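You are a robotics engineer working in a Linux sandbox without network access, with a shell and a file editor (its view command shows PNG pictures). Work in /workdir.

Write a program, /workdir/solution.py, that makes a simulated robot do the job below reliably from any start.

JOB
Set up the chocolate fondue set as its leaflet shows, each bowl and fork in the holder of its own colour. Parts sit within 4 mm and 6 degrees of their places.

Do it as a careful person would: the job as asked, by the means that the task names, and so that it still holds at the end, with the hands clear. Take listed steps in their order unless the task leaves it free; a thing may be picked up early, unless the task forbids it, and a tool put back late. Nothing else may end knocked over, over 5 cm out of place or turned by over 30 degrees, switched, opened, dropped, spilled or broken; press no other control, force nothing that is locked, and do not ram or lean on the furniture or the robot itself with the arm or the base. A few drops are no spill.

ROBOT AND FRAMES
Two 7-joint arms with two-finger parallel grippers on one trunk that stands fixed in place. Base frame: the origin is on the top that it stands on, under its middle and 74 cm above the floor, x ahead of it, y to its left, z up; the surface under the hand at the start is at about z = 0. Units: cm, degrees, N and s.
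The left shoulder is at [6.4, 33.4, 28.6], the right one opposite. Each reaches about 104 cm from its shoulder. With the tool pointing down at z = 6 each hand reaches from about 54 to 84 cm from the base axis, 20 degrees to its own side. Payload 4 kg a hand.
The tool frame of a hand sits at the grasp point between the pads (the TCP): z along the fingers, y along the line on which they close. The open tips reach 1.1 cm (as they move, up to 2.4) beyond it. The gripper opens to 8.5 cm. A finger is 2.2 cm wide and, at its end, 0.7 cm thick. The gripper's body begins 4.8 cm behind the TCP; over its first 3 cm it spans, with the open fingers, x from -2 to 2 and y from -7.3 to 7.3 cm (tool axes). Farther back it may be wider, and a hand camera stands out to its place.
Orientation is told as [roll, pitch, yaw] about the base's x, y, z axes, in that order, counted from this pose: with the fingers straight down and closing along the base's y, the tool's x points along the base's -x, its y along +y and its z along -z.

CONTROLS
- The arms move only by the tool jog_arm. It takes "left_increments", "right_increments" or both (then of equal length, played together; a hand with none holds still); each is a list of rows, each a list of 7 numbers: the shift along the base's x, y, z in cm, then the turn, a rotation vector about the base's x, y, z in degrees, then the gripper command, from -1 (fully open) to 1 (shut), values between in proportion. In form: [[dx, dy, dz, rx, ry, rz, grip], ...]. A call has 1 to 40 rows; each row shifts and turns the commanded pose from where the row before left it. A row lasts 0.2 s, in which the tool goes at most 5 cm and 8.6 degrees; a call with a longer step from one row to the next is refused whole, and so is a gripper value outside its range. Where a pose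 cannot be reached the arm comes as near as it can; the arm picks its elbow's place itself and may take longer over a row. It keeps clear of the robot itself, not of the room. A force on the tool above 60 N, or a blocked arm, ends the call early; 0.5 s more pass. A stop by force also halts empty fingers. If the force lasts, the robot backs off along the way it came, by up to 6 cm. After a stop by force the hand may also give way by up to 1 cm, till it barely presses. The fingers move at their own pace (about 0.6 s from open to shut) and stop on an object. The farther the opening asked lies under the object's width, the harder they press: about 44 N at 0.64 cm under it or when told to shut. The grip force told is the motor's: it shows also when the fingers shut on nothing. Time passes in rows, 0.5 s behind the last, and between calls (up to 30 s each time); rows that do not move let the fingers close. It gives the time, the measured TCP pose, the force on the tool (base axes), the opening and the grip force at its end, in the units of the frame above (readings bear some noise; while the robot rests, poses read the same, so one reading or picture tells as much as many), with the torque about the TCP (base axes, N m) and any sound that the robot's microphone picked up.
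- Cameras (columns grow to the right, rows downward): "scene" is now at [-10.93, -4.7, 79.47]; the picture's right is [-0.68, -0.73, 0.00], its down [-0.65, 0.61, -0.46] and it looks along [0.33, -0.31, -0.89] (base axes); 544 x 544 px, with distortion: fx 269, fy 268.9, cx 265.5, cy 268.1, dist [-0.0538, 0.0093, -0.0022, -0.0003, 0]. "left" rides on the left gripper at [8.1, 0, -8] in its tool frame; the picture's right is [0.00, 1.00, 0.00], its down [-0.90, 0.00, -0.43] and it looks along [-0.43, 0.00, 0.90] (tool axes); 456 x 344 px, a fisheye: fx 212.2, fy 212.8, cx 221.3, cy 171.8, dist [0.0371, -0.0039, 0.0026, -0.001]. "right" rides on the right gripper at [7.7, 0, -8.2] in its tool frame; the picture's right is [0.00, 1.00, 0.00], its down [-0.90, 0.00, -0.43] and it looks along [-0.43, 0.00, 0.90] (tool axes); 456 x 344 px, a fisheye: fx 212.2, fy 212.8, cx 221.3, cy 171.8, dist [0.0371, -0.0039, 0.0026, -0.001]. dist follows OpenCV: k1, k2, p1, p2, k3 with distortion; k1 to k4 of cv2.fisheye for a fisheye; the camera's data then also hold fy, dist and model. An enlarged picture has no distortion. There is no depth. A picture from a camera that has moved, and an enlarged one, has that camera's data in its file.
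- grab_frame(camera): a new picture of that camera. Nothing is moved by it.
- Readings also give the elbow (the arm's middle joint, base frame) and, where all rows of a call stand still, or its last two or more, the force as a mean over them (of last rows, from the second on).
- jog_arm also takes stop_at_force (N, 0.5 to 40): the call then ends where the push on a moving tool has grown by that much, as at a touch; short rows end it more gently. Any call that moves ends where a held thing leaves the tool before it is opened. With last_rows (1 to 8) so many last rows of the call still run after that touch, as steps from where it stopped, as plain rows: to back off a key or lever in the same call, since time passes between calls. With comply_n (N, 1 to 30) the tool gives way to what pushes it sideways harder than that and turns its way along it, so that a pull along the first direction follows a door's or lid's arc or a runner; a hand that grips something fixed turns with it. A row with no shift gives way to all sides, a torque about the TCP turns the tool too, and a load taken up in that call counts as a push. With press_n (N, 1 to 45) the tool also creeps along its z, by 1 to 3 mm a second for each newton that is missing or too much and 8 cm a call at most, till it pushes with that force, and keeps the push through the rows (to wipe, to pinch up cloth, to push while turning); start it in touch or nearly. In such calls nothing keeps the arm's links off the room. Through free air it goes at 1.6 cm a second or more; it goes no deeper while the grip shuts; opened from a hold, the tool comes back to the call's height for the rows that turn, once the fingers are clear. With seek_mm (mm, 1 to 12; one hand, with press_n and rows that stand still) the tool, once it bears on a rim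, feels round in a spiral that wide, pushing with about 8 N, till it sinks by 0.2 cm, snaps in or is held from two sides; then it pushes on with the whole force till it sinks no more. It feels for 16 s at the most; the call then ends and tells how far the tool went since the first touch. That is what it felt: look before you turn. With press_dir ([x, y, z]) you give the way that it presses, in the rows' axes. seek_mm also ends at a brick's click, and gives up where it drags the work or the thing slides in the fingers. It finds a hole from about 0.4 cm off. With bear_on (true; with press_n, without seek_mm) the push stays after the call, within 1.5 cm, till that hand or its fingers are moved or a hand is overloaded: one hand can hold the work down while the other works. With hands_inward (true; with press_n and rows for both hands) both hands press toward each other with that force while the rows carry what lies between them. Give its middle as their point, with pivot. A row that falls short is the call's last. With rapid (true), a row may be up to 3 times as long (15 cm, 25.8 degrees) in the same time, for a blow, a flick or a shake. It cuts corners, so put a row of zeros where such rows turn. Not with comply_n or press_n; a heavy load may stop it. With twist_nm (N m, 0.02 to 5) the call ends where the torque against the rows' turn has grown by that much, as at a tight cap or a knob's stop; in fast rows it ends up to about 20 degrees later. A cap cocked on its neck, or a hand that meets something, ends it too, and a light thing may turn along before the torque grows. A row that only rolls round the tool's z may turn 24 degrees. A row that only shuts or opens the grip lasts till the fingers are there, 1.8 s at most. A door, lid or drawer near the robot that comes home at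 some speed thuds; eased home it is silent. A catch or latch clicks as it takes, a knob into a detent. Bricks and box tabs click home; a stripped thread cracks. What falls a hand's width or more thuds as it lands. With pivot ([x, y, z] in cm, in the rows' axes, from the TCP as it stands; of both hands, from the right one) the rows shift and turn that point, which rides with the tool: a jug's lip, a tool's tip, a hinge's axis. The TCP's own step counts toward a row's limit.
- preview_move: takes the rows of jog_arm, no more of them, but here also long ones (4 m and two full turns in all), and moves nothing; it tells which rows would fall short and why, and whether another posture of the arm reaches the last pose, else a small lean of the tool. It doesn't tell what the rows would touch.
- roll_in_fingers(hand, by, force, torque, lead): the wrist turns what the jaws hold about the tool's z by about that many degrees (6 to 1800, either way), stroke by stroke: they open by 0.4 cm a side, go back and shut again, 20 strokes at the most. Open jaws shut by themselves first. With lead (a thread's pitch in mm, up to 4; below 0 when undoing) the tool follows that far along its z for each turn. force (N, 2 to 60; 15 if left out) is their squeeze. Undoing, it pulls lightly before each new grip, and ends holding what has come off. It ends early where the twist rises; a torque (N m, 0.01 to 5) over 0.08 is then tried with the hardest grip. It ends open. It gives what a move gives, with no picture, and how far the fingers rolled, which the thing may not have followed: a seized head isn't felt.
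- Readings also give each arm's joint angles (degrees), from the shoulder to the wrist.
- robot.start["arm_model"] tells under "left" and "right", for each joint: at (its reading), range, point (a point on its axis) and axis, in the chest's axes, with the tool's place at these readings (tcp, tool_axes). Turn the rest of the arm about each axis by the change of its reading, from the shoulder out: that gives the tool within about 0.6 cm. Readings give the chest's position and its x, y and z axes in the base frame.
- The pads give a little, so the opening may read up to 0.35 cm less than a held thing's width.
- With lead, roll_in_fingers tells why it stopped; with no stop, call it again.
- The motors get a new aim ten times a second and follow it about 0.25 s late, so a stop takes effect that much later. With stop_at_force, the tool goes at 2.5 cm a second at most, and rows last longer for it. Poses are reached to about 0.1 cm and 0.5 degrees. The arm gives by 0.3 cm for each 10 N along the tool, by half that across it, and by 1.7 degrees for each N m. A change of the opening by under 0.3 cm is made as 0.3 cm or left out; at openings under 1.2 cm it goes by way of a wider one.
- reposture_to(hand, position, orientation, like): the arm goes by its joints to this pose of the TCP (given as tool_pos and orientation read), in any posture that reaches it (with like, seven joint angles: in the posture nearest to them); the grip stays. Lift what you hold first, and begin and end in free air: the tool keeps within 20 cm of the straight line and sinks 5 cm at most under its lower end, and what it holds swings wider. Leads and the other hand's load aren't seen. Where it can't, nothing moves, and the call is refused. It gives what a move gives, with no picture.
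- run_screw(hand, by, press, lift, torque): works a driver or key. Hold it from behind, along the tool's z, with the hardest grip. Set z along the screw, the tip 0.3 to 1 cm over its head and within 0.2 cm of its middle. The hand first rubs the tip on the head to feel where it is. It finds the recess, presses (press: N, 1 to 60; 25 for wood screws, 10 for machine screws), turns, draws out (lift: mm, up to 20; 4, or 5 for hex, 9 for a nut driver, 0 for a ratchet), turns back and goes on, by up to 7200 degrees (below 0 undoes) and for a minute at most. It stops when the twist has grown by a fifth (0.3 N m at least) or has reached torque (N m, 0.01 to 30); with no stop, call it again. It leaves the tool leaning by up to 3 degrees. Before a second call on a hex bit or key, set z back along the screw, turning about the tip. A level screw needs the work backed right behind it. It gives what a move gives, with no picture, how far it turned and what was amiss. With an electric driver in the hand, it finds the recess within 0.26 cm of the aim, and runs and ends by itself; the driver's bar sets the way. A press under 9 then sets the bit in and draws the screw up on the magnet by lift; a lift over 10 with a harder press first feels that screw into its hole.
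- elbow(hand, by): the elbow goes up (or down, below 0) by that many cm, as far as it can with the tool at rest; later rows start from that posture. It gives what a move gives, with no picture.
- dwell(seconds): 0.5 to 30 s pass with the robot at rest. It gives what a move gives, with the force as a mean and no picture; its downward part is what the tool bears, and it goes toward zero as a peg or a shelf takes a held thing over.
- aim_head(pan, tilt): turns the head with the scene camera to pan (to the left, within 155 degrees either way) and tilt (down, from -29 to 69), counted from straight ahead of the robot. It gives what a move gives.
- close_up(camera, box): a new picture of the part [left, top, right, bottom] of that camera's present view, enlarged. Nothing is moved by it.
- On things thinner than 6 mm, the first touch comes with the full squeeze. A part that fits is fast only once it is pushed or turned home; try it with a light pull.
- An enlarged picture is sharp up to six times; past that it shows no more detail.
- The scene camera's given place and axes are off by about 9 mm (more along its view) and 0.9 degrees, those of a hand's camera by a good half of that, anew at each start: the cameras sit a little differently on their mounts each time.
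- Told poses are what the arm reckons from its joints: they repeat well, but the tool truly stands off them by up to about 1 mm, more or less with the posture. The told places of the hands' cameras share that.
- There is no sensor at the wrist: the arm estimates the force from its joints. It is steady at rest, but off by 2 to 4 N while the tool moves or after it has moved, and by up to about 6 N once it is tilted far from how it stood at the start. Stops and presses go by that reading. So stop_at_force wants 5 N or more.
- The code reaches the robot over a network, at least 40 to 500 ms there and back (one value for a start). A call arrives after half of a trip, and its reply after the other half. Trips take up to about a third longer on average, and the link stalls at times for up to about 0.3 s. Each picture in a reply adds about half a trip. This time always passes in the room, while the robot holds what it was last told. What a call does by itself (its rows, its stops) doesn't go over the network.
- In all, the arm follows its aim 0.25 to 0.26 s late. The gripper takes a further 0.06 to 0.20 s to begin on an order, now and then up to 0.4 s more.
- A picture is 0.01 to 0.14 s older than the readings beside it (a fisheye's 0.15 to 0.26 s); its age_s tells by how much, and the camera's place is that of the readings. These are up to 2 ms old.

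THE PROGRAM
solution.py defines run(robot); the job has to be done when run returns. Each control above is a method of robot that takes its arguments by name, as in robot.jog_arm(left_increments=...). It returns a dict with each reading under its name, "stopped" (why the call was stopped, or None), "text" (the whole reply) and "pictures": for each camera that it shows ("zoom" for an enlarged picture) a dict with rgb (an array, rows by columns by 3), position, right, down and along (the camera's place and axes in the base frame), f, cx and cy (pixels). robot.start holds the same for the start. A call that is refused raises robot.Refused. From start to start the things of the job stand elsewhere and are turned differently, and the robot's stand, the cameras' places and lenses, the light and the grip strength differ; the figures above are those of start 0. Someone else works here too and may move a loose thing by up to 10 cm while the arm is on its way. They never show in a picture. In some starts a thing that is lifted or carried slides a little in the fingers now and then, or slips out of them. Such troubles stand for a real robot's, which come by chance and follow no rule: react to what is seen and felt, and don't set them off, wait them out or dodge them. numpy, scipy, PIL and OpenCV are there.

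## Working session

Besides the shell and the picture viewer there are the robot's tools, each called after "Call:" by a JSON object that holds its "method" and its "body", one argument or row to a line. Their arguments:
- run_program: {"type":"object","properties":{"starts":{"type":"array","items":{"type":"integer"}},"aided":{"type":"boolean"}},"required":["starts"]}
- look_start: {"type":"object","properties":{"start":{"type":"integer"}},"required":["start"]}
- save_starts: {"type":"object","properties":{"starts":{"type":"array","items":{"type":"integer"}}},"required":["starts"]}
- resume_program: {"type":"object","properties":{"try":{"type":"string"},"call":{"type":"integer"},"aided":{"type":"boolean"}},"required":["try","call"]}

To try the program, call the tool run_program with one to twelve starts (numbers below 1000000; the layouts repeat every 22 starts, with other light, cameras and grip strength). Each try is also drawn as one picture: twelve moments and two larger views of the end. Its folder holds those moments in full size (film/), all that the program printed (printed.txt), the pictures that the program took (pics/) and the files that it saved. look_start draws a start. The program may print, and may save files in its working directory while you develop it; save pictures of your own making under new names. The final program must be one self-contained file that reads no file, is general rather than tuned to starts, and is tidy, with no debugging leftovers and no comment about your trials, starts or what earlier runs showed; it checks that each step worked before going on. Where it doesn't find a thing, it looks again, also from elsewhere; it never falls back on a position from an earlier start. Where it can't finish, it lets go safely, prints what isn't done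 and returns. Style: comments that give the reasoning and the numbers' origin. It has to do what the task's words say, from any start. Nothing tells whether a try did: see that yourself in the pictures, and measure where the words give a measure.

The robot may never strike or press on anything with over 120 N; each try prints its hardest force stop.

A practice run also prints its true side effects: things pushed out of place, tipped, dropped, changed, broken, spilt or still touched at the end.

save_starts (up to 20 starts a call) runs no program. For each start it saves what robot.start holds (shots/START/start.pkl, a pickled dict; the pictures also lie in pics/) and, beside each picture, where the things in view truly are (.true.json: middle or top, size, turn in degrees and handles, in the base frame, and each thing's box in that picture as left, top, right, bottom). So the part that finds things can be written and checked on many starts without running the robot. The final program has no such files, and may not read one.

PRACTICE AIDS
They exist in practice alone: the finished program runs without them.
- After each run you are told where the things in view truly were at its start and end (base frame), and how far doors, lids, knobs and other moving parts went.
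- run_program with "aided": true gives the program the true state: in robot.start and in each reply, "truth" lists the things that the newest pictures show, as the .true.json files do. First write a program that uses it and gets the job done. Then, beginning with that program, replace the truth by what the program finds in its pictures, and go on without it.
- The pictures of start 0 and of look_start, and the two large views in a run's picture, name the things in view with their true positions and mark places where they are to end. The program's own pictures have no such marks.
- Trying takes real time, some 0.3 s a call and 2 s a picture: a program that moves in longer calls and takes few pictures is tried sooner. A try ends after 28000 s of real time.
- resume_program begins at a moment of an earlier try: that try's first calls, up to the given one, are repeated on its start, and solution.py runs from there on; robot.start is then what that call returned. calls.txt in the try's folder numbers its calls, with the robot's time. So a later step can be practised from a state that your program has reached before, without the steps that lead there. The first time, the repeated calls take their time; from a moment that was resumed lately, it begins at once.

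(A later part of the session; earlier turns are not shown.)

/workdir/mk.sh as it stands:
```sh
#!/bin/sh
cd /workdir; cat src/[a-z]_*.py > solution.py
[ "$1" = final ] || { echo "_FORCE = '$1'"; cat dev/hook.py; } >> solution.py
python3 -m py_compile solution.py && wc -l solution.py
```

```bash
cd /workdir; cat dev/hook.py; cat dev/replay.py; cat dev/lib.py; cat dev/reg.py; cat dev/sum.sh dev/lg.sh; cat /tmp/ff.py
```

```text
# ================= development instrumentation =================
import pickle as _pk, time as _tm, traceback as _tb, os as _os
_L = open('log.txt', 'w')
def _log(*a):
    print(*a, file=_L, flush=True)
np.set_printoptions(precision=2, suppress=True, linewidth=200)
class _Rec:
    def __init__(s, robot):
        s.r = robot; s.start = robot.start; s.Refused = robot.Refused; s.n = 0; s.truth = {}; s.t = 0; s.drop = None
        s.f = open('rec.pkl', 'wb'); _pk.dump(('start', {}, robot.start), s.f); s.note(robot.start)
    def note(s, r):
        s.t = r.get('t', s.t)
        if r.get('pictures'): s.truth = r.get('truth', [])
    def __getattr__(s, name):
        def call(**k):
            forced = name == 'jog_arm' and s.drop
            if forced:
                rows = k['right_increments']; at = int(s.drop[0] * len(rows)); g = 1 - 2 * (s.drop[1] + 1.2) / 8.5; s.drop = None
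                k = dict(right_increments=(rows[:at] + [row[:6] + [g] for row in rows[at:at + 4]] + [[0] * 6 + [1]] * 4)[-40:])
            r = getattr(s.r, name)(**k); s.n += 1; s.note(r)
            if forced: r = dict(r, stopped='FORCED the held thing left the tool')
            _pk.dump((name, k, r), s.f); s.f.flush()
            if name == 'jog_arm' and 'right_increments' in k:
                extra = [l for l in r['text'].split('\n') if not l.startswith(('t:', 'left_', 'right', 'chest', 'head'))]
                if r['stopped'] and 'left the tool' in r['stopped']: _log('  DROP')
                _log('    #%d jog %d rows t=%.0f' % (s.n, len(k['right_increments']), s.t), np.array(r['right_tool_pos']), 'F', r['right_wrist_force'], 'w', r['right_grip_width'], 'q', np.round(r['right_joint angles']).astype(int), (r['stopped'] or '')[:70], *[e[:100] for e in extra if not e.startswith('stopped')])
            return r
        return call
_NAMES = {'pot': 'fondue pot', 'lid': 'fondue pot lid', 'board': 'fondue board'}
def _true(job, thing):
    n = thing.name; n = _NAMES.get(n, n).replace(' bowl', ' dip bowl').replace(' fork', ' fondue fork')
    if n.startswith('leg'): n = 'stand leg'
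    c = [t for t in job.arm.robot.truth if t['name'] == n]
    if not c or not thing.pose: return ''
    h = c[0]['size'][2] / 2; mid = thing.pose @ np.array([2.35 if n == 'fondue pot' else 0, 0, h])
    t = min(c, key=lambda t: np.linalg.norm(mid - t['centre']))
    return 'vs truth %s tilt %s foot %.1f yaw %.0f' % (mid - t['centre'], t['tilt'], t['foot_top_z'][0], wrap(heading(thing.pose.R[:, 0]) - t['yaw'] + 90))
_K = [0]
def _draw(job, thing, views, tag):
    _os.makedirs('dbg', exist_ok=True)
    for v in views[-1:]:
        im = cv2.resize((255 * v.rgb[..., ::-1] ** 0.75).astype(np.uint8), (456, 456))
        if thing.pose:
            P, _ = v.outline(thing.shape, thing.pose, job.solids(thing))
            for u in v.project(thing.pose @ P): cv2.circle(im, tuple(int(x) for x in np.round(u * 16)), 11, (255, 0, 255), -1, cv2.LINE_AA, 4)
        cv2.imwrite('dbg/%03d_%s_%s.png' % (job.arm.robot.n, thing.name.replace(' ', ''), tag), im)
def _desc(p):
    return '%s tilt %.1f' % (p.p, angle_between(p.axis, UP)) if p else 'None'
def _wrap(cls, name, after):
    if not hasattr(cls, name): return
    f = getattr(cls, name)
    def g(s, *a, **k):
        t = _tm.process_time()
        try: r = f(s, *a, **k)
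        except Setback as e:
            if not getattr(e, 'told', 0): _log('  !! Setback in', name, ':', e); e.told = 1
            raise
        after(s, r, _tm.process_time() - t, *a, **k); return r
    setattr(cls, name, g)
def _m(s, r, t, thing, views, *a, **k):
    _log('  measure', thing.name, r if isinstance(r, bool) else '%.2f' % r, _desc(thing.pose), _true(s, thing)); _draw(s, thing, views, 'm')
def _ml(s, r, t, views, *a, **k):
    _log('  load', '%.2f' % r, 'held', s.held.p, turn_vector(s.held.R @ s._h0.R.T), 'slid', s.held.p - s._h0.p, _true(s, s.load), 'cpu %.1f' % t); _draw(s, s.load, views, 'h')
def _cg(s, r, t, part, pose, with_placing=True):
    if not with_placing: return
    if not r[1]: return _log('== %s #%d no grip' % (part.name, s.arm.robot.n), _desc(pose), 'cpu %.1f' % t)
    tool = pose @ r[1].tool
    _log('== %s #%d' % (part.name, s.arm.robot.n), _desc(pose), 'cost %.1f' % r[0], 'polar', s.arm.polar(tool)[0], 'lean %.0f slant %.0f' % (angle_between(tool.axis, -UP), angle_between(r[1].tool.axis, -UP)), 'w', r[1].width, 'cpu %.1f' % t)
def _truths(s, part):
    n = _NAMES.get(part.name, part.name).replace(' bowl', ' dip bowl').replace(' fork', ' fondue fork')
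    return [(t['centre'], t['tilt']) for t in s.arm.robot.truth if t['name'] == n or n[:3] == 'leg' == t['name'][-3:]]
_wrap(Scene, 'measure', _m); _wrap(Scene, 'measure_load', _ml); _wrap(Job, 'best_grip', _cg)
_wrap(Scene, 'find_standing', lambda s, r, t, thing, *a, **k: _log('  find', thing.name, r, _desc(thing.pose), _true(s, thing), 'cpu %.1f' % t))
_wrap(Scene, 'find_fallen', lambda s, r, t, thing, *a, **k: _log('  REFIND', thing.name, r, '#%d' % s.arm.robot.n, _desc(thing.pose), _truths(s, thing), 'cpu %.1f' % t))
_wrap(Job, 'hover', lambda s, r, t, part, *a, **k: _log('  hover errors', np.array(s.errors(part))))
_wrap(Job, 'check_seat', lambda s, r, t, part, *a, **k: s.errors(part)[0] < 3 and _log('  SEAT', part.name, r, np.array(s.errors(part))))
_wrap(Job, 'best_resting', lambda s, r, t, part, sl: _log('  ASIDE', sl, '%.1f' % r[0], r[1] and _desc(r[1] @ s.held), 'cpu %.1f' % t))
_wrap(Job, 'settle', lambda s, r, t, part, *a, **k: _log('  PUT' if r else '  !! GAVE UP', part.name, 't=%.0f' % s.arm.robot.t))
def _tk(s, r, t, part): s._h0 = s.held
_wrap(Job, 'take', _tk)
for _n in 'travel', 'look_for': _wrap(Scene, _n, lambda *a, **k: None)
_wrap(Job, 'put', lambda *a, **k: None)
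_wrap(Scene, 'calibrate', lambda s, r, t, *a: _log('  seat', s.arm.seat.p, turn_vector(s.arm.seat.R), 'board', s.board.pose.p, _true(s, s.board)))
_wrap(Arm, 'route', lambda s, r, t, *a: _log('    route top %.0f n %d cpu %.1f' % (max(p.p[2] for p in r), len(r), t)))
_sf = search_fallen
def search_fallen(*a):
    r = _sf(*a); _log('   cands', *['%.2f %s;' % (m, _desc(p)) for m, p in r[:4]]); return r
if _FORCE:
    import re as _re
    _travel, _done = Scene.travel, set()
    def _tr(s, end):
        if s.load and _re.search(_FORCE, s.load.name) and s.load.name not in _done:
            _done.add(s.load.name)
            s.arm.robot.drop = (np.random.default_rng(int(abs(s.arm.aim.p[0]) * 1000)).uniform(0.05, 0.95), s.grip.width)
        _travel(s, end)
    Scene.travel = _tr
    ATTEMPT_YAWS = ATTEMPT_YAWS[:5]
    def _work(s):
        s.survey()
        for part in s.parts:
            if part.on and not part.on.rest or 'ring' in part.name and not all(p.rest for p in s.parts[2:5]): continue
            s.settle(part)
    Job.work = _work
_C = open('cases.pkl', 'wb')
_P = lambda p: None if p is None else (p.p, p.R)
_S = lambda ss: [(_P(x.pose), x.half, x.is_round) for x in ss]
_vi = View.__init__
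_ROBOT = [None]
def _vinit(s, picture, camera, tool, screens, white):
    _vi(s, picture, camera, tool, screens, white); s._rec = (_ROBOT[0].n, _S(screens))
View.__init__ = _vinit
def _case(name):
    f = getattr(Scene, name)
    def g(s, *a, **k):
        thing, views = (s.load, a[0]) if name == 'measure_load' else a[:2]
        _pk.dump(dict(kind=name, name=thing.name, args=[tuple(x) if isinstance(x, tuple) else x for x in a[2:]], kw=k, white=s.arm.white, held=_P(s.held), width=s.grip and s.grip.width, slots=[p.name for p in s.parts if p.slot], rests={p.name: _P(p.rest) for p in s.parts}, unknown=_S([s.unknown]),
                      poses={t.name: _P(t.pose) for t in s.things}, views=[(*v._rec, _P(v.camera), _P(v.tool)) for v in views]), _C); _C.flush()
        return f(s, *a, **k)
    setattr(Scene, name, g)
_case('measure'); _case('measure_load'); _case('find_fallen'); _case('find_standing')
_run = run
_print = print
def print(*a, **k):
    if k: _print(*a, **k)
    elif a[0].startswith(('Not done', 'The fondue', 'stopped', 'CRASH')): _print(a[0][:100]); _log(*a)
def run(robot):
    _ROBOT[0] = _Rec(robot)
    try: _run(_ROBOT[0])
    except BaseException:
        _log(_tb.format_exc()); print('CRASH', _tb.format_exc()[-80:])
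"dev: rebuild views from a run's recording"
import sys;sys.path.insert(0,'/workdir/dev')
from lib import *
import re
def stream(path):
    f=open(path,'rb')
    while True:
        try: yield pickle.load(f)
        except EOFError: return
class Run:
    def __init__(s,d):
        s.d=d=glob.glob('/workdir/runs/%s*'%d)[0]; s.calls=list(stream(d+'/rec.pkl')); st=s.calls[0][2]
        m=re.search(r'seat \[(.*?)\] \[(.*?)\]',open(d+'/log.txt').read())
        s.seat=Pose([float(x) for x in m[1].split()],turn(*[float(x) for x in m[2].split()]))
        s.mount=tool_pose(st).inverse()@camera_pose(st['pictures']['right'])
    def view(s,n):
        pic=s.calls[n][2]['pictures']['zoom']; told=camera_pose(pic); tool=told@s.mount.inverse()
        w=[c[2]['right_grip_width'] for c in s.calls[:n+1] if 'right_grip_width' in c[2]][-1]
        return View(pic,told@s.seat,tool,[tool@x.grown(.2) for x in finger_solids(w)],np.ones(3,'f')*.6)
    def truth(s,n,name): return [t for t in s.calls[n][2].get('truth',[]) if t['name']==name]
class Player:
    "plays a recording back to the program, as long as it makes the same calls"
    class Refused(Exception): pass
    def __init__(s,d): s.run=Run(d); s.start=s.run.calls[0][2]; s.n=0
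    def __getattr__(s,name):
        def call(**k):
            s.n+=1
            if s.n>=len(s.run.calls) or s.run.calls[s.n][0]!=name: raise EOFError((s.n,name))
            return s.run.calls[s.n][2]
        return call
def P_(t): return None if t is None else Pose(*t)
def cases(d):
    r=Run(d); out=[]
    for c in stream(r.d+'/cases.pkl'):
        c['run']=r; c['n']=c['views'][-1][0]; out.append(c)
    return out
def restore(c):
    r=c['run']; p=Player.__new__(Player); p.run=r; p.start=r.calls[0][2]; j=Job(p); j.arm.white=c['white']; j.arm.seat=r.seat
    for t in j.things: t.pose=P_(c['poses'].get(t.name))
    if 'slots' in c:
        for q in j.parts: q.slot=q.slot if q.name in c['slots'] else None; q.rest=P_(c['rests'][q.name])
        j.unknown,=[Solid(P_(a),h,k) for a,h,k in c['unknown']]
    V=[View(r.calls[n][2]['pictures']['zoom'],P_(cam),P_(tool),[Solid(P_(a),h,k) for a,h,k in scr],c['white']) for n,scr,cam,tool in c['views']]
    thing=[t for t in j.things if t.name==c['name']][0]
    if c['kind']=='measure_load': j.load=thing; j.held=P_(c['held']); j.grip=Grip(None,c['width'],0,None)
    return j,thing,V
"dev: load the sources as one namespace"
import glob,types,sys,pickle,json,time
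sol=types.ModuleType('sol')
exec(compile(''.join(open(f).read() for f in sorted(glob.glob('/workdir/src/[a-z]_*.py'))),'sol','exec'),sol.__dict__)
globals().update({k:v for k,v in sol.__dict__.items() if not k.startswith('__')})
np.set_printoptions(precision=2,suppress=True,linewidth=170)
def overlay(view,items,size=456,gamma=0.8,others=()):
    k=size/view.size[0]
    im=cv2.resize((255*view.rgb[...,::-1]**gamma).astype(np.uint8),(size,size),interpolation=cv2.INTER_CUBIC)
    for it in items:
        shape,pose=it[:2]; col=it[2] if len(it)>2 else (255,0,255)
        P,_=view.outline(shape,pose,others)
        for u in view.project(pose@P): cv2.circle(im,tuple(int(v) for v in np.round(((u+.5)*k-.5)*16)),11,col,-1,cv2.LINE_AA,4)
    return im
def mosaic(ims,cols,out='/tmp/a.png'):
    ims=list(ims)
    while len(ims)%cols: ims.append(ims[0]*0)
    cv2.imwrite(out,np.vstack([np.hstack(ims[i:i+cols]) for i in range(0,len(ims),cols)]))
def truth_pose(t):
    n=t['name']; c=np.array(t['centre'],float); yaw=t['yaw']
    p=np.r_[c[:2],t['foot_top_z'][0]]
    if n=='fondue pot': return Pose(p,turn(z=yaw-90))@Pose((-2.35,0,0))
    return Pose(p,turn(z=yaw-90))
"regression: redo the recorded measurements, summarise by part and kind"
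import sys;sys.path.insert(0,'/workdir/dev')
from replay import *
from collections import defaultdict
NAMES={'pot':'fondue pot','lid':'fondue pot lid','board':'fondue board'}
def err(c,t):
    n=t.name; n=NAMES.get(n,n).replace(' bowl',' dip bowl').replace(' fork',' fondue fork')
    if n.startswith('leg'): n='stand leg'
    T=c['run'].truth(c['n'],n)
    if not T: return np.nan
    mid=t.pose@np.array([2.35 if n=='fondue pot' else 0,0,T[0]['size'][2]/2])
    return min(np.linalg.norm(mid-x['centre']) for x in T)
R=defaultdict(list)
for d in sys.argv[2:]:
    for c in cases(d):
        if not re.search(sys.argv[1],c['name']): continue
        j,t,V=restore(c)
        if c['kind']=='measure_load':
            p0=V[0].tool@j.held; s=j.measure_load(V); k='hand'
        else:
            p0=t.pose; play=Play(*c['args'][0]); s=j.measure(t,V,play); k='seat' if play.search[3]==4 and play.search[0]==0.3 else 'look%d'%len(V)
        R[c['name'].split()[-1] if 'leg' not in c['name'] else 'leg',k].append((s,err(c,t),np.linalg.norm(t.pose.p-p0.p),angle_between(t.pose.axis,p0.axis)))
for k,v in sorted(R.items()):
    v=np.array(v); print('%-14s n %2d share min %.2f med %.2f | err med %.2f max %.2f | moved med %.2f max %.2f | turned max %.1f'%(' '.join(k),len(v),v[:,0].min(),np.median(v[:,0]),np.nanmedian(v[:,1]),np.nanmax(v[:,1]),np.median(v[:,2]),v[:,2].max(),v[:,3].max()))
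#!/bin/sh
for d in /workdir/runs/$1*; do echo $(basename $d) puts $(grep -c PUT $d/log.txt) $(grep PUT $d/log.txt | tail -1 | sed 's/.* t=/t=/') touches $(grep -c 'jog.*force on the tool' $d/log.txt); grep -E 'DROP|REFIND|ASIDE|!! |Error|^==|SEAT.*False' $d/log.txt | sed -e 's/  */ /g' | cut -c1-${2:-170} | awk '/^==/{last=$2" "$3" "$4; next} {print "   ["last"]", $0}'; done
#!/bin/sh
# compact log: lg.sh run from-pattern [lines]
sed -n "/$2/,\$p" /workdir/runs/$1*/log.txt | grep -v -e '^    route' -e 'measure board 0.[6-9]' | sed -e 's/ q \[[^]]*\]//' -e 's/ cpu [0-9.]*//' -e 's/  */ /g' -e 's/ (right hand): the force on the tool changed by as.*/ TOUCH/' | awk '!/ jog / || /stopped|reach|slip|left/ || ENVIRON["J"]' | cut -c1-200 | head -${3:-100}
import sys;sys.path.insert(0,'/workdir/dev')
from replay import *
ims=[]
for a in sys.argv[1:]:
    d,n=a.split(':'); C=[c for c in cases(d) if c['kind']=='find_fallen' and c['n']<=int(n)]; c=C[-1]
    j,t,V=restore(c); print(a,c['name'],len(V),c['args'])
    ims+=[overlay(v,[],400) for v in V[:3]]
mosaic(ims,3)
```

```bash
cd /workdir; ./mk.sh ''; cp -r src /tmp/src_017
```

```text
1593 solution.py
```

Call:
{"method": "run_program", "body": {
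  "starts": [7,8,9,10,11,12],
  "aided": true
}}

```text
start 7: the program ran to its end; ended at 614 s after 366 calls; force stops 0; side effects: none; picture: runs/017_start7/film.png
truly, at the start (base frame, cm): fondue board middle [25.0, -46.5, 3.8], turned 90.0 degrees; burner cup middle [6.3, -53.2, 1.1], turned 15.0 degrees; tea light middle [40.6, -68.3, 0.8], turned 105.0 degrees; stand leg middle [27.5, -21.3, 4.6], turned 74.0 degrees; stand leg middle [28.9, -16.5, 4.6], turned 74.0 degrees; stand leg middle [30.2, -11.7, 4.6], turned 74.0 degrees; pot ring middle [23.8, -76.3, 0.9], turned 93.0 degrees; fondue pot middle [8.5, -71.2, 3.3], turned 13.0 degrees; fondue pot lid middle [39.6, -79.9, 1.8], turned 125.0 degrees; green dip bowl middle [40.9, -28.1, 1.6], turned -61.0 degrees; green fondue fork middle [23.7, -17.4, 8.5], turned 74.0 degrees; yellow dip bowl middle [41.1, -8.9, 1.6], turned -15.0 degrees; yellow fondue fork middle [24.9, -13.0, 8.5], turned 74.0 degrees; red dip bowl middle [41.8, -44.9, 1.6], turned -32.0 degrees; red fondue fork middle [26.2, -8.6, 8.5], turned 74.0 degrees; blue dip bowl middle [39.9, -18.0, 1.6], turned -29.0 degrees
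truly, at the end (base frame, cm): fondue board middle [25.0, -46.5, 3.8], turned 90.0 degrees; burner cup middle [25.0, -46.5, 2.7], turned 44.0 degrees; tea light middle [25.1, -46.5, 3.8], turned 118.0 degrees; stand leg middle [27.6, -42.0, 5.4], turned 60.0 degrees; stand leg middle [19.8, -46.5, 5.4], turned 40.0 degrees; stand leg middle [27.6, -51.0, 5.4], turned 30.0 degrees; pot ring middle [25.1, -46.5, 8.8], turned 90.0 degrees; fondue pot middle [27.5, -46.5, 12.4], turned 90.0 degrees; fondue pot lid middle [25.1, -46.5, 16.9], turned 149.0 degrees; green dip bowl middle [32.5, -37.0, 3.2], turned -56.0 degrees; green fondue fork middle [26.9, -35.6, 9.4], turned 19.0 degrees; yellow dip bowl middle [17.6, -37.0, 3.2], turned 63.0 degrees; yellow fondue fork middle [23.2, -35.6, 9.4], turned 20.0 degrees; red dip bowl middle [32.5, -56.0, 3.2], turned -43.0 degrees; red fondue fork middle [27.0, -57.4, 9.4], turned -15.0 degrees; blue dip bowl middle [17.5, -56.1, 3.2], turned 166.0 degrees
The fondue set is set up.

start 8: the program ran to its end; ended at 637 s after 363 calls; force stops 0; side effects: none; picture: runs/017_start8/film.png
truly, at the start (base frame, cm): fondue board middle [24.3, -31.2, 3.8], turned 88.0 degrees; burner cup middle [26.1, -49.8, 1.1], turned -44.0 degrees; tea light middle [41.9, -37.6, 0.8], turned 63.0 degrees; stand leg middle [16.9, -10.6, 4.6], turned 84.0 degrees; stand leg middle [17.5, -5.6, 4.6], turned 84.0 degrees; stand leg middle [18.0, -0.6, 4.6], turned 84.0 degrees; pot ring middle [21.0, -62.5, 0.9], turned 86.0 degrees; fondue pot middle [7.3, -55.6, 3.3], turned 1.0 degrees; fondue pot lid middle [37.9, -55.5, 1.8], turned 11.0 degrees; green dip bowl middle [37.7, 5.4, 1.6], turned -134.0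 degrees; green fondue fork middle [12.5, -7.4, 8.5], turned 84.0 degrees; yellow dip bowl middle [37.0, -3.5, 1.6], turned -163.0 degrees; yellow fondue fork middle [13.0, -2.8, 8.5], turned 84.0 degrees; red dip bowl middle [41.6, -15.0, 1.6], turned -72.0 degrees; red fondue fork middle [13.5, 1.8, 8.5], turned 84.0 degrees; blue dip bowl middle [28.1, 3.8, 1.6], turned 13.0 degrees
truly, at the end (base frame, cm): fondue board middle [24.3, -31.2, 3.8], turned 88.0 degrees; burner cup middle [24.3, -31.2, 2.7], turned -7.0 degrees; tea light middle [24.4, -31.2, 3.8], turned 86.0 degrees; stand leg middle [27.0, -26.7, 5.4], turned 97.0 degrees; stand leg middle [19.0, -31.0, 5.4], turned 98.0 degrees; stand leg middle [26.7, -35.7, 5.4], turned 58.0 degrees; pot ring middle [24.2, -31.1, 8.8], turned -152.0 degrees; fondue pot middle [26.7, -31.3, 12.4], turned 88.0 degrees; fondue pot lid middle [24.4, -31.2, 16.9], turned 54.0 degrees; green dip bowl middle [32.2, -21.9, 3.2], turned -39.0 degrees; green fondue fork middle [26.4, -19.9, 9.4], turned 30.0 degrees; yellow dip bowl middle [17.1, -21.4, 3.2], turned -158.0 degrees; yellow fondue fork middle [23.1, -20.2, 9.3], turned 48.0 degrees; red dip bowl middle [31.5, -41.0, 3.2], turned -112.0 degrees; red fondue fork middle [25.7, -42.8, 9.4], turned -11.0 degrees; blue dip bowl middle [16.4, -40.5, 3.2], turned -26.0 degrees
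The fondue set is set up.

start 9: the program ran to its end; ended at 653 s after 371 calls; force stops 0; side effects: none; picture: runs/017_start9/film.png
truly, at the start (base frame, cm): fondue board middle [27.0, -41.7, 3.8], turned 90.0 degrees; burner cup middle [5.1, -43.7, 1.1], turned 64.0 degrees; tea light middle [43.1, -33.2, 0.8], turned -81.0 degrees; stand leg middle [21.0, -21.9, 4.6], turned 93.0 degrees; stand leg middle [20.8, -16.9, 4.6], turned 93.0 degrees; stand leg middle [20.6, -11.9, 4.6], turned 93.0 degrees; pot ring middle [22.7, -71.2, 0.9], turned 90.0 degrees; fondue pot middle [8.3, -63.4, 3.3], turned 7.0 degrees; fondue pot lid middle [38.1, -79.0, 1.8], turned 147.0 degrees; green dip bowl middle [42.0, -22.2, 1.6], turned -165.0 degrees; green fondue fork middle [16.1, -19.4, 8.5], turned 93.0 degrees; yellow dip bowl middle [32.3, -18.1, 1.6], turned 66.0 degrees; yellow fondue fork middle [15.9, -14.8, 8.5], turned 93.0 degrees; red dip bowl middle [25.1, -2.5, 1.6], turned -92.0 degrees; red fondue fork middle [15.7, -10.2, 8.5], turned 93.0 degrees; blue dip bowl middle [35.7, -2.8, 1.6], turned -106.0 degrees
truly, at the end (base frame, cm): fondue board middle [27.0, -41.7, 3.8], turned 90.0 degrees; burner cup middle [27.0, -41.7, 2.7], turned 131.0 degrees; tea light middle [27.0, -41.7, 3.8], turned -111.0 degrees; stand leg middle [29.5, -37.2, 5.4], turned 80.0 degrees; stand leg middle [21.8, -41.7, 5.4], turned 50.0 degrees; stand leg middle [29.6, -46.2, 5.4], turned 43.0 degrees; pot ring middle [27.0, -41.6, 8.8], turned 90.0 degrees; fondue pot middle [29.6, -41.5, 12.4], turned 89.0 degrees; fondue pot lid middle [27.2, -41.6, 16.9], turned -173.0 degrees; green dip bowl middle [34.5, -32.1, 3.2], turned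 -165.0 degrees; green fondue fork middle [28.6, -30.2, 9.3], turned 50.0 degrees; yellow dip bowl middle [19.5, -32.2, 3.2], turned 45.0 degrees; yellow fondue fork middle [25.1, -30.8, 9.4], turned 15.0 degrees; red dip bowl middle [34.6, -51.2, 3.2], turned -139.0 degrees; red fondue fork middle [28.9, -52.5, 9.4], turned 1.0 degrees; blue dip bowl middle [19.5, -51.2, 3.2], turned -163.0 degrees
The fondue set is set up.

start 10: the program ran to its end; ended at 1300 s after 554 calls; force stops 0; side effects: none; picture: runs/017_start10/film.png
truly, at the start (base frame, cm): fondue board middle [25.3, -40.7, 3.8], turned 92.0 degrees; burner cup middle [38.6, -61.5, 1.1], turned 43.0 degrees; tea light middle [41.3, -51.2, 0.8], turned -10.0 degrees; stand leg middle [12.3, -19.7, 4.6], turned 90.0 degrees; stand leg middle [12.3, -14.7, 4.6], turned 90.0 degrees; stand leg middle [12.4, -9.7, 4.6], turned 90.0 degrees; pot ring middle [22.3, -68.4, 0.9], turned 81.0 degrees; fondue pot middle [7.2, -68.1, 3.3], turned 5.0 degrees; fondue pot lid middle [37.0, -72.5, 1.8], turned 173.0 degrees; green dip bowl middle [29.0, -2.0, 1.6], turned 169.0 degrees; green fondue fork middle [7.6, -17.0, 8.5], turned 90.0 degrees; yellow dip bowl middle [39.4, -13.0, 1.6], turned -102.0 degrees; yellow fondue fork middle [7.6, -12.4, 8.5], turned 90.0 degrees; red dip bowl middle [8.1, -47.4, 1.6], turned 97.0 degrees; red fondue fork middle [7.6, -7.8, 8.5], turned 90.0 degrees; blue dip bowl middle [26.3, -19.3, 1.6], turned -101.0 degrees
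truly, at the end (base frame, cm): fondue board middle [25.3, -40.7, 3.8], turned 92.0 degrees; burner cup middle [25.3, -40.7, 2.7], turned 83.0 degrees; tea light middle [25.3, -40.6, 3.8], turned -18.0 degrees; stand leg middle [27.7, -36.1, 5.4], turned 72.0 degrees; stand leg middle [20.0, -40.8, 5.4], turned 44.0 degrees; stand leg middle [28.0, -45.1, 5.4], turned 43.0 degrees; pot ring middle [25.3, -40.7, 8.8], turned 92.0 degrees; fondue pot middle [27.8, -40.6, 12.4], turned 91.0 degrees; fondue pot lid middle [25.3, -40.6, 16.9], turned -154.0 degrees; green dip bowl middle [32.6, -31.0, 3.2], turned -117.0 degrees; green fondue fork middle [21.5, -24.1, 0.8], turned -104.0 degrees; yellow dip bowl middle [17.6, -31.3, 3.2], turned -117.0 degrees; yellow fondue fork middle [23.2, -29.7, 9.4], turned 23.0 degrees; red dip bowl middle [33.1, -50.0, 3.2], turned 133.0 degrees; red fondue fork middle [27.3, -52.1, 9.4], turned -26.0 degrees; blue dip bowl middle [18.0, -50.4, 3.2], turned -178.0 degrees
Not done: green fork

start 11: the program ran to its end; ended at 774 s after 427 calls; force stops 0; side effects: none; picture: runs/017_start11/film.png
truly, at the start (base frame, cm): fondue board middle [28.3, -40.3, 3.8], turned 10.0 degrees; burner cup middle [20.6, -58.2, 1.1], turned -28.0 degrees; tea light middle [33.0, -58.7, 0.8], turned -88.0 degrees; stand leg middle [17.8, -20.4, 4.6], turned 87.0 degrees; stand leg middle [18.1, -15.4, 4.6], turned 87.0 degrees; stand leg middle [18.3, -10.4, 4.6], turned 87.0 degrees; pot ring middle [22.6, -71.0, 0.9], turned 90.0 degrees; fondue pot middle [4.3, -72.4, 3.3], turned -61.0 degrees; fondue pot lid middle [37.7, -73.2, 1.8], turned 85.0 degrees; green dip bowl middle [32.6, -13.0, 1.6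], turned 178.0 degrees; green fondue fork middle [13.2, -17.4, 8.5], turned 87.0 degrees; yellow dip bowl middle [33.4, -22.7, 1.6], turned -87.0 degrees; yellow fondue fork middle [13.5, -12.8, 8.5], turned 87.0 degrees; red dip bowl middle [6.6, -44.5, 1.6], turned 81.0 degrees; red fondue fork middle [13.7, -8.2, 8.5], turned 87.0 degrees; blue dip bowl middle [26.1, -3.0, 1.6], turned -83.0 degrees
truly, at the end (base frame, cm): fondue board middle [33.5, -40.7, 3.8], turned 10.0 degrees; tea light middle [33.5, -40.7, 3.8], turned -60.0 degrees; pot ring middle [33.5, -40.7, 8.8], turned 130.0 degrees; fondue pot middle [33.8, -43.0, 12.4], turned 9.0 degrees; fondue pot lid middle [33.5, -40.6, 16.9], turned 121.0 degrees; green dip bowl middle [44.2, -46.5, 3.2], turned 90.0 degrees; green fondue fork middle [44.8, -40.9, 9.4], turned -10.0 degrees; yellow dip bowl middle [41.6, -31.6, 3.2], turned -43.0 degrees; yellow fondue fork middle [44.2, -36.5, 9.3], turned 8.0 degrees; red dip bowl middle [25.4, -49.8, 3.2], turned 89.0 degrees; red fondue fork middle [23.1, -44.3, 9.3], turned 108.0 degrees; blue dip bowl middle [22.9, -34.9, 3.2], turned -7.0 degrees; blue fondue fork middle [22.2, -40.5, 9.4], turned -18.0 degrees; chocolate door middle [35.0, 20.3, 3.5], turned 90.0 degrees; fork stand middle [15.5, -15.2, 2.9], turned 87.0 degrees; peppermint stick middle [35.0, 11.8, 4.6], turned 90.0 degrees
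The fondue set is set up.

start 12: the program ran to its end; ended at 692 s after 392 calls; force stops 0; side effects: none; picture: runs/017_start12/film.png
truly, at the start (base frame, cm): fondue board middle [25.0, -41.5, 3.8], turned 90.0 degrees; burner cup middle [41.8, -50.3, 1.1], turned -45.0 degrees; tea light middle [21.2, -59.7, 0.8], turned 91.0 degrees; stand leg middle [19.4, -22.0, 4.6], turned 90.0 degrees; stand leg middle [19.4, -17.0, 4.6], turned 90.0 degrees; stand leg middle [19.4, -12.0, 4.6], turned 90.0 degrees; pot ring middle [22.6, -70.6, 0.9], turned 87.0 degrees; fondue pot middle [6.8, -60.9, 3.3], turned -178.0 degrees; fondue pot lid middle [39.0, -75.3, 1.8], turned 140.0 degrees; green dip bowl middle [42.0, -33.1, 1.6], turned 37.0 degrees; green fondue fork middle [14.6, -19.3, 8.5], turned 90.0 degrees; yellow dip bowl middle [38.1, -4.5, 1.6], turned -63.0 degrees; yellow fondue fork middle [14.6, -14.7, 8.5], turned 90.0 degrees; red dip bowl middle [39.0, -18.9, 1.6], turned 55.0 degrees; red fondue fork middle [14.6, -10.1, 8.5], turned 90.0 degrees; blue dip bowl middle [4.2, -16.0, 1.6], turned 67.0 degrees
truly, at the end (base frame, cm): fondue board middle [22.8, -43.6, 3.8], turned 90.0 degrees; burner cup middle [22.8, -43.6, 2.7], turned -18.0 degrees; tea light middle [22.8, -43.6, 3.8], turned 145.0 degrees; stand leg middle [25.4, -39.1, 5.4], turned 60.0 degrees; stand leg middle [17.6, -43.6, 5.4], turned 50.0 degrees; stand leg middle [25.5, -48.1, 5.4], turned 32.0 degrees; pot ring middle [22.8, -43.6, 8.8], turned 90.0 degrees; fondue pot middle [25.3, -43.5, 12.4], turned 90.0 degrees; fondue pot lid middle [22.9, -43.4, 16.9], turned 160.0 degrees; green dip bowl middle [30.4, -34.1, 3.2], turned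 53.0 degrees; green fondue fork middle [24.4, -32.7, 9.4], turned 31.0 degrees; yellow dip bowl middle [15.3, -34.1, 3.2], turned 14.0 degrees; yellow fondue fork middle [21.1, -32.7, 9.4], turned 30.0 degrees; red dip bowl middle [30.4, -53.1, 3.2], turned 6.0 degrees; red fondue fork middle [24.7, -55.1, 9.4], turned -3.0 degrees; blue dip bowl middle [15.3, -53.2, 3.2], turned -176.0 degrees
The fondue set is set up.
```

```bash
cd /workdir; dev/sum.sh 017 200
```

```text
017_start10 puts 15 t=633 touches 5
   [green fork #346]  DROP
   [green fork #346]  !! Setback in travel : stopped in row 9 (right hand): the held thing left the tool; the commanded pose is now the measured one
   [green fork #346]  REFIND green fork True #375 [ 14.11 -22.29 0.92] tilt 91.4 [([21.5, -24.1, 0.8], 91)] cpu 23.6
   [green fork #375]  !! Setback in take : there is no room to take it
   [green fork #375]  REFIND green fork True #393 [ 14.1 -22.3 0.87] tilt 91.3 [([21.5, -24.1, 0.8], 91)] cpu 38.4
   [green fork #393]  !! Setback in take : there is no room to take it
   [green fork #393]  REFIND green fork False #423 None [([21.5, -24.1, 0.8], 91)] cpu 42.1
   [green fork #393]  REFIND green fork True #445 [ 14.1 -22.3 0.94] tilt 91.6 [([21.5, -24.1, 0.8], 91)] cpu 103.9
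   [green fork #445]  !! Setback in take : there is no room to take it
   [green fork #445]  REFIND green fork False #475 None [([21.5, -24.1, 0.8], 91)] cpu 49.3
   [green fork #445]  REFIND green fork True #497 [ 14.1 -22.31 0.91] tilt 91.7 [([21.5, -24.1, 0.8], 91)] cpu 119.7
   [green fork #497]  !! Setback in take : there is no room to take it
   [green fork #497]  REFIND green fork True #515 [ 14.11 -22.31 0.97] tilt 91.8 [([21.5, -24.1, 0.8], 91)] cpu 43.9
   [green fork #515]  !! Setback in take : there is no room to take it
   [green fork #515]  REFIND green fork True #533 [ 14.1 -22.31 0.94] tilt 91.7 [([21.5, -24.1, 0.8], 91)] cpu 43.1
   [green fork #533]  !! Setback in take : there is no room to take it
   [green fork #533]  REFIND green fork True #551 [ 14.1 -22.3 0.96] tilt 91.6 [([21.5, -24.1, 0.8], 91)] cpu 40.4
   [green fork #551]  !! Setback in take : there is no room to take it
   [green fork #551]  !! GAVE UP green fork t=1300
017_start11 puts 16 t=758 touches 11
   [red fork #307]  DROP
   [red fork #307]  !! Setback in travel : stopped in row 19 (right hand): the held thing left the tool; the commanded pose is now the measured one
   [red fork #307]  REFIND red fork True #336 [ 27.77 -18.29 0.37] tilt 83.0 [([32.8, -24.2, 1.3], 82)] cpu 25.9
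017_start12 puts 16 t=676 touches 11
017_start7 puts 16 t=598 touches 11
017_start8 puts 16 t=620 touches 14
017_start9 puts 16 t=635 touches 13
```

```bash
cd /workdir; J=1 dev/lg.sh 017_start10 '== green fork #346' 22; echo; J=1 dev/lg.sh 017_start11 '== red fork #307' 70; cat runs/017_start10/printed.txt | tail -20
```

```text
== green fork #346 [ 8.02 -16.95 0.8 ] tilt 0.0 cost 0.4 polar [16.37 82.74 15.65 -3.93] lean 15 slant 15 w 1.2
 #347 jog 7 rows t=637 [ 18.6 -21.2 22.96] F [-0.2, 0.3, 1.3] w 2.96 
 #348 jog 8 rows t=640 [ 8.15 -16.81 22.64] F [0.8, 0.1, 0.9] w 2.96 
 measure green fork 0.88 [ 7.26 -16.94 0.81] tilt 3.2 vs truth [0.1 0.09 0.04] tilt 3 foot 0.8 yaw -1
 #351 jog 1 rows t=643 [ 8.17 -16.63 22.61] F [0.0, 0.5, 0.8] w 2.96 
 #352 jog 15 rows t=646 [ 8.2 -16.67 15.54] F [0.0, 1.8, 0.8] w 2.96 
 measure green fork 0.82 [ 7.24 -16.86 0.76] tilt 3.2 vs truth [ 0.07 0.13 -0. ] tilt 3 foot 0.8 yaw -1
 measure green fork 0.85 [ 7.24 -16.87 0.72] tilt 3.2 vs truth [ 0.07 0.09 -0.04] tilt 3 foot 0.8 yaw -1
 #355 jog 1 rows t=650 [ 8.17 -16.66 15.56] F [-1.0, 1.8, 1.3] w 1.16 
 #356 jog 9 rows t=653 [ 8.19 -16.69 23.59] F [-0.1, -0.7, 1.0] w 1.16 
 DROP
 #357 jog 10 rows t=655 [ 18.04 -18.6 24.56] F [-0.8, 0.3, 1.4] w 0.0 stopped in row 9 (right hand): the held thing left the tool; the comma heard: thud
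 !! Setback in travel : stopped in row 9 (right hand): the held thing left the tool; the commanded pose is now the measured one
 #358 jog 1 rows t=656 [ 18.05 -18.62 24.54] F [-1.0, 0.3, 1.4] w 1.0 
 #359 jog 1 rows t=657 [ 18.07 -18.6 24.67] F [-0.6, 0.2, 1.0] w 1.0 
 #360 jog 1 rows t=659 [ 18.06 -18.6 24.65] F [-0.8, -0.1, 1.2] w 8.48 
 #361 jog 13 rows t=662 [ 19.82 -19.55 24.46] F [0.9, 0.4, 1.6] w 8.48 
 #364 jog 13 rows t=668 [ 19.16 -17.08 24.42] F [0.0, 0.2, 0.4] w 8.48 
 #367 jog 13 rows t=673 [ 16.65 -16.87 24.42] F [-0.3, 0.8, 0.7] w 8.48 
 cands 0.57 [ 14.18 -22.27 0.94] tilt 91.2; 0.57 [ 14.19 -22.25 1.02] tilt 91.5; 0.56 [ 14.2 -22.25 1.03] tilt 91.7; 0.55 [ 14.18 -22.26 0.99] tilt 91.3;
 #370 jog 24 rows t=704 [ 29.62 -26.76 14.1 ] F [0.1, -0.1, 1.7] w 8.48 
 #373 jog 18 rows t=710 [ 26.35 -23.8 14.61] F [1.1, 0.2, 1.5] w 8.48 

== red fork #307 [14.06 -8.18 0.8 ] tilt 0.0 cost 0.1 polar [26.17 72.02 15.54 4.43] lean 5 slant 5 w 1.2
 #308 jog 10 rows t=528 [ 26.62 -25.28 22.98] F [0.6, 0.0, 1.3] w 2.97 
 #309 jog 11 rows t=531 [14.11 -8.15 22.54] F [-0.7, 0.3, 1.7] w 2.97 
 measure red fork 0.97 [13.2 -8.22 0.81] tilt 3.5 vs truth [-0.03 -0.01 0.05] tilt 3 foot 0.8 yaw -1
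 #312 jog 1 rows t=534 [14.18 -8.13 22.54] F [-0.3, 0.3, 0.7] w 2.97 
 #313 jog 15 rows t=537 [14.17 -8.16 15.49] F [0.2, 1.1, 3.7] w 2.97 
 measure red fork 0.89 [13.2 -8.17 0.8 ] tilt 3.5 vs truth [-0.03 0.03 0.04] tilt 3 foot 0.8 yaw -1
 measure red fork 0.92 [13.18 -8.2 0.74] tilt 3.5 vs truth [-0.04 -0.01 -0.02] tilt 3 foot 0.8 yaw -1
 #316 jog 1 rows t=540 [14.16 -8.16 15.51] F [0.5, 0.5, 2.6] w 1.15 
 #317 jog 9 rows t=542 [14.1 -8.18 23.47] F [1.1, -0.9, 1.7] w 1.15 
 DROP
 #318 jog 19 rows t=547 [ 27.59 -23.39 31.45] F [0.2, -2.2, 2.1] w 0.0 stopped in row 19 (right hand): the held thing left the tool; the comm heard: thud
 !! Setback in travel : stopped in row 19 (right hand): the held thing left the tool; the commanded pose is now the measured one
 #319 jog 1 rows t=548 [ 27.59 -23.4 31.44] F [0.0, -2.6, 2.0] w 0.99 heard: thud, thud
 #320 jog 1 rows t=549 [ 27.58 -23.41 31.54] F [1.0, -1.3, 0.9] w 0.99 
 #321 jog 1 rows t=551 [ 27.57 -23.41 31.54] F [1.1, -1.4, 0.8] w 8.51 
 #322 jog 13 rows t=554 [ 28.91 -24.9 24.49] F [-0.4, -1.2, 1.9] w 8.51 
 #325 jog 13 rows t=559 [ 29.39 -22.49 24.46] F [-0.4, -0.7, 3.7] w 8.51 
 #328 jog 13 rows t=564 [ 27.25 -21.15 24.44] F [-0.2, -1.9, 0.7] w 8.51 
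 cands 0.63 [ 27.8 -18.27 0.32] tilt 82.7; 0.62 [ 27.8 -18.27 0.31] tilt 82.6; 0.62 [ 27.8 -18.24 0.44] tilt 83.3; 0.61 [ 27.79 -18.25 0.55] tilt 83.6;
 #331 jog 24 rows t=597 [ 34.94 -26.89 15.94] F [1.0, -1.7, 2.3] w 8.51 
 #334 jog 20 rows t=603 [ 35.28 -28.63 15.91] F [0.5, -0.3, 1.8] w 8.51 
 measure red fork 0.70 [ 27.77 -18.29 0.37] tilt 83.0 vs truth [-0.12 -0. 0.02] tilt 82 foot -0.5 yaw 18
 REFIND red fork True #336 [ 27.77 -18.29 0.37] tilt 83.0 [([32.8, -24.2, 1.3], 82)]
== red fork #336 [ 27.77 -18.29 0.37] tilt 83.0 cost 17.1 polar [ 30.81 7.81 4.06 121.9 ] lean 0 slant 83 w 1.2
 #337 jog 12 rows t=609 [ 36.51 -28.79 11.08] F [-0.5, -0.1, 2.6] w 3.04 
 measure red fork 0.65 [ 27.79 -18.28 0.29] tilt 82.5 vs truth [-0.1 0. -0.01] tilt 82 foot -0.5 yaw 18
 #341 jog 1 rows t=613 [ 36.5 -28.76 11.11] F [0.9, 1.4, 0.1] w 3.04 
 #342 jog 15 rows t=617 [ 36.53 -28.75 3.93] F [-1.1, 0.0, 4.0] w 3.04 stopped in row 15 TOUCH
 #343 jog 1 rows t=618 [ 36.52 -28.79 4.08] F [-0.3, 1.4, 2.1] w 3.04 
 measure red fork 0.65 [ 27.8 -18.29 0.21] tilt 82.0 vs truth [-0.1 0.01 -0.01] tilt 82 foot -0.5 yaw 17
 measure red fork 0.64 [ 27.8 -18.3 0.12] tilt 81.6 vs truth [-0.1 -0. -0.06] tilt 82 foot -0.5 yaw 17
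 #346 jog 1 rows t=620 [ 36.51 -28.78 4.08] F [-0.2, 1.5, 2.2] w 1.15 
 #347 jog 9 rows t=623 [ 36.5 -28.71 12.09] F [-1.8, -0.7, 0.5] w 1.15 
 #348 jog 40 rows t=632 [ 29.66 -41.25 23.88] F [1.1, 1.1, 1.3] w 1.15 
 #349 jog 40 rows t=641 [ 21.98 -46.35 25.13] F [-1.7, -0.7, 0.5] w 1.15 
 #350 jog 7 rows t=643 [ 22.01 -46.3 25.1 ] F [-1.0, -0.9, 1.0] w 1.15 
 load 0.69 held [13.58 0.02 4.04] [ 0.04 -0.2 0.17] slid [-0.03 0.02 0.12] vs truth [ 0.11 0.2 -0.1 ] tilt 1 foot 11.1 yaw 51
 hover errors [0.14 9.48 0.53 0. ]
 #354 jog 3 rows t=647 [ 22.02 -46.32 22.56] F [-1.0, 1.3, -0.5] w 1.15 
 #355 jog 29 rows t=648 [ 21.99 -46.35 21.61] F [-1.5, -0.2, 1.7] w 1.15 stopped in row 6 TOUCH
 #356 jog 4 rows t=650 [ 22.07 -46.37 25.06] F [-1.8, -1.0, -0.6] w 1.15 
 #357 jog 1 rows t=651 [ 22.06 -46.37 25.05] F [-1.9, -0.9, -0.7] w 1.15 
 load 0.68 held [13.57 0.02 4.04] [ 0.06 -0.15 0.21] slid [-0.04 0.02 0.11] vs truth [ 0.09 0.23 -0.03] tilt 1 foot 11.0 yaw 51
 hover errors [0.04 9.44 0.4 0. ]
 #361 jog 3 rows t=654 [ 22.09 -46.32 22.52] F [-2.6, -0.7, -0.8] w 1.15 
 #362 jog 29 rows t=656 [ 22.08 -46.3 21.6 ] F [-1.5, 0.5, 1.2] w 1.15 stopped in row 6 TOUCH
 #363 jog 4 rows t=658 [ 22.05 -46.45 25.05] F [-1.5, -1.0, 0.1] w 1.15 
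 #364 jog 1 rows t=659 [ 22.05 -46.45 25.04] F [-1.6, -1.0, 0.1] w 1.15 
 load 0.68 held [13.57 0.03 4.02] [ 0.05 -0.07 0.24] slid [-0.04 0.03 0.1 ] vs truth [ 0.16 0.24 -0.07] tilt 1 foot 11.0 yaw 51
 hover errors [0.04 9.4 0.41 0. ]
 #368 jog 3 rows t=663 [ 22.1 -46.21 22.52] F [-1.6, 0.2, -0.3] w 1.15 
 #369 jog 29 rows t=669 [ 22.14 -46.14 15.59] F [-1.3, 1.5, 1.4] w 1.15 stopped in row 29 TOUCH
 #370 jog 1 rows t=670 [ 22.19 -46.22 15.59] F [-2.1, 0.1, 0.3] w 2.16 
 #371 jog 6 rows t=672 [ 22.1 -46.23 22.61] F [-1.9, -0.1, -1.3] w 2.16 
 measure red fork 0.76 [ 22.82 -44.41 1.52] tilt 2.7 vs truth [ 0.03 0.08 -0.04] tilt 4 foot 1.6 yaw 52
 SEAT red fork True [ 0.35 -0.03 2.73 0. ]
 PUT red fork t=674
== yellow fork #374 [ 13.78 -12.77 0.8 ] tilt 0.0 cost 0.1 polar [21.75 68.97 15.54 -2.51] lean 5 slant 5 w 1.2
 #375 jog 17 rows t=679 [ 26.72 -28.49 24.5 ] F [0.5, -1.1, 2.0] w 3.04 
 #376 jog 18 rows t=683 [ 13.72 -12.81 22.49] F [1.1, 0.8, 0.9] w 3.04 
 measure yellow fork 0.95 [ 12.91 -12.81 0.82] tilt 3.6 vs truth [-0.1 0.01 0.06] tilt 3 foot 0.8 yaw -1
 #379 jog 1 rows t=686 [ 13.88 -12.77 22.49] F [-0.3, -0.7, 3.6] w 3.04 
 #380 jog 15 rows t=690 [ 13.8 -12.81 15.5 ] F [-0.8, -1.1, 2.0] w 3.04 
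 measure yellow fork 0.91 [ 12.93 -12.8 0.81] tilt 3.6 vs truth [-0.09 0.01 0.05] tilt 3 foot 0.8 yaw -1
 measure yellow fork 0.94 [ 12.91 -12.82 0.8 ] tilt 3.6 vs truth [-0.1 -0.01 0.03] tilt 3 foot 0.8 yaw -1
 #383 jog 1 rows t=693 [ 13.8 -12.81 15.49] F [-0.8, -0.9, 1.9] w 1.15 
 #384 jog 9 rows t=695 [ 13.81 -12.8 23.48] F [0.0, 0.8, 1.5] w 1.15 
 #385 jog 11 rows t=698 [ 31.68 -17.48 24.55] F [0.8, -0.9, 2.3] w 1.15 
 #386 jog 13 rows t=702 [ 44.16 -36.98 25.65] F [-0.7, -1.3, 1.7] w 1.15 
Not done: green fork
```

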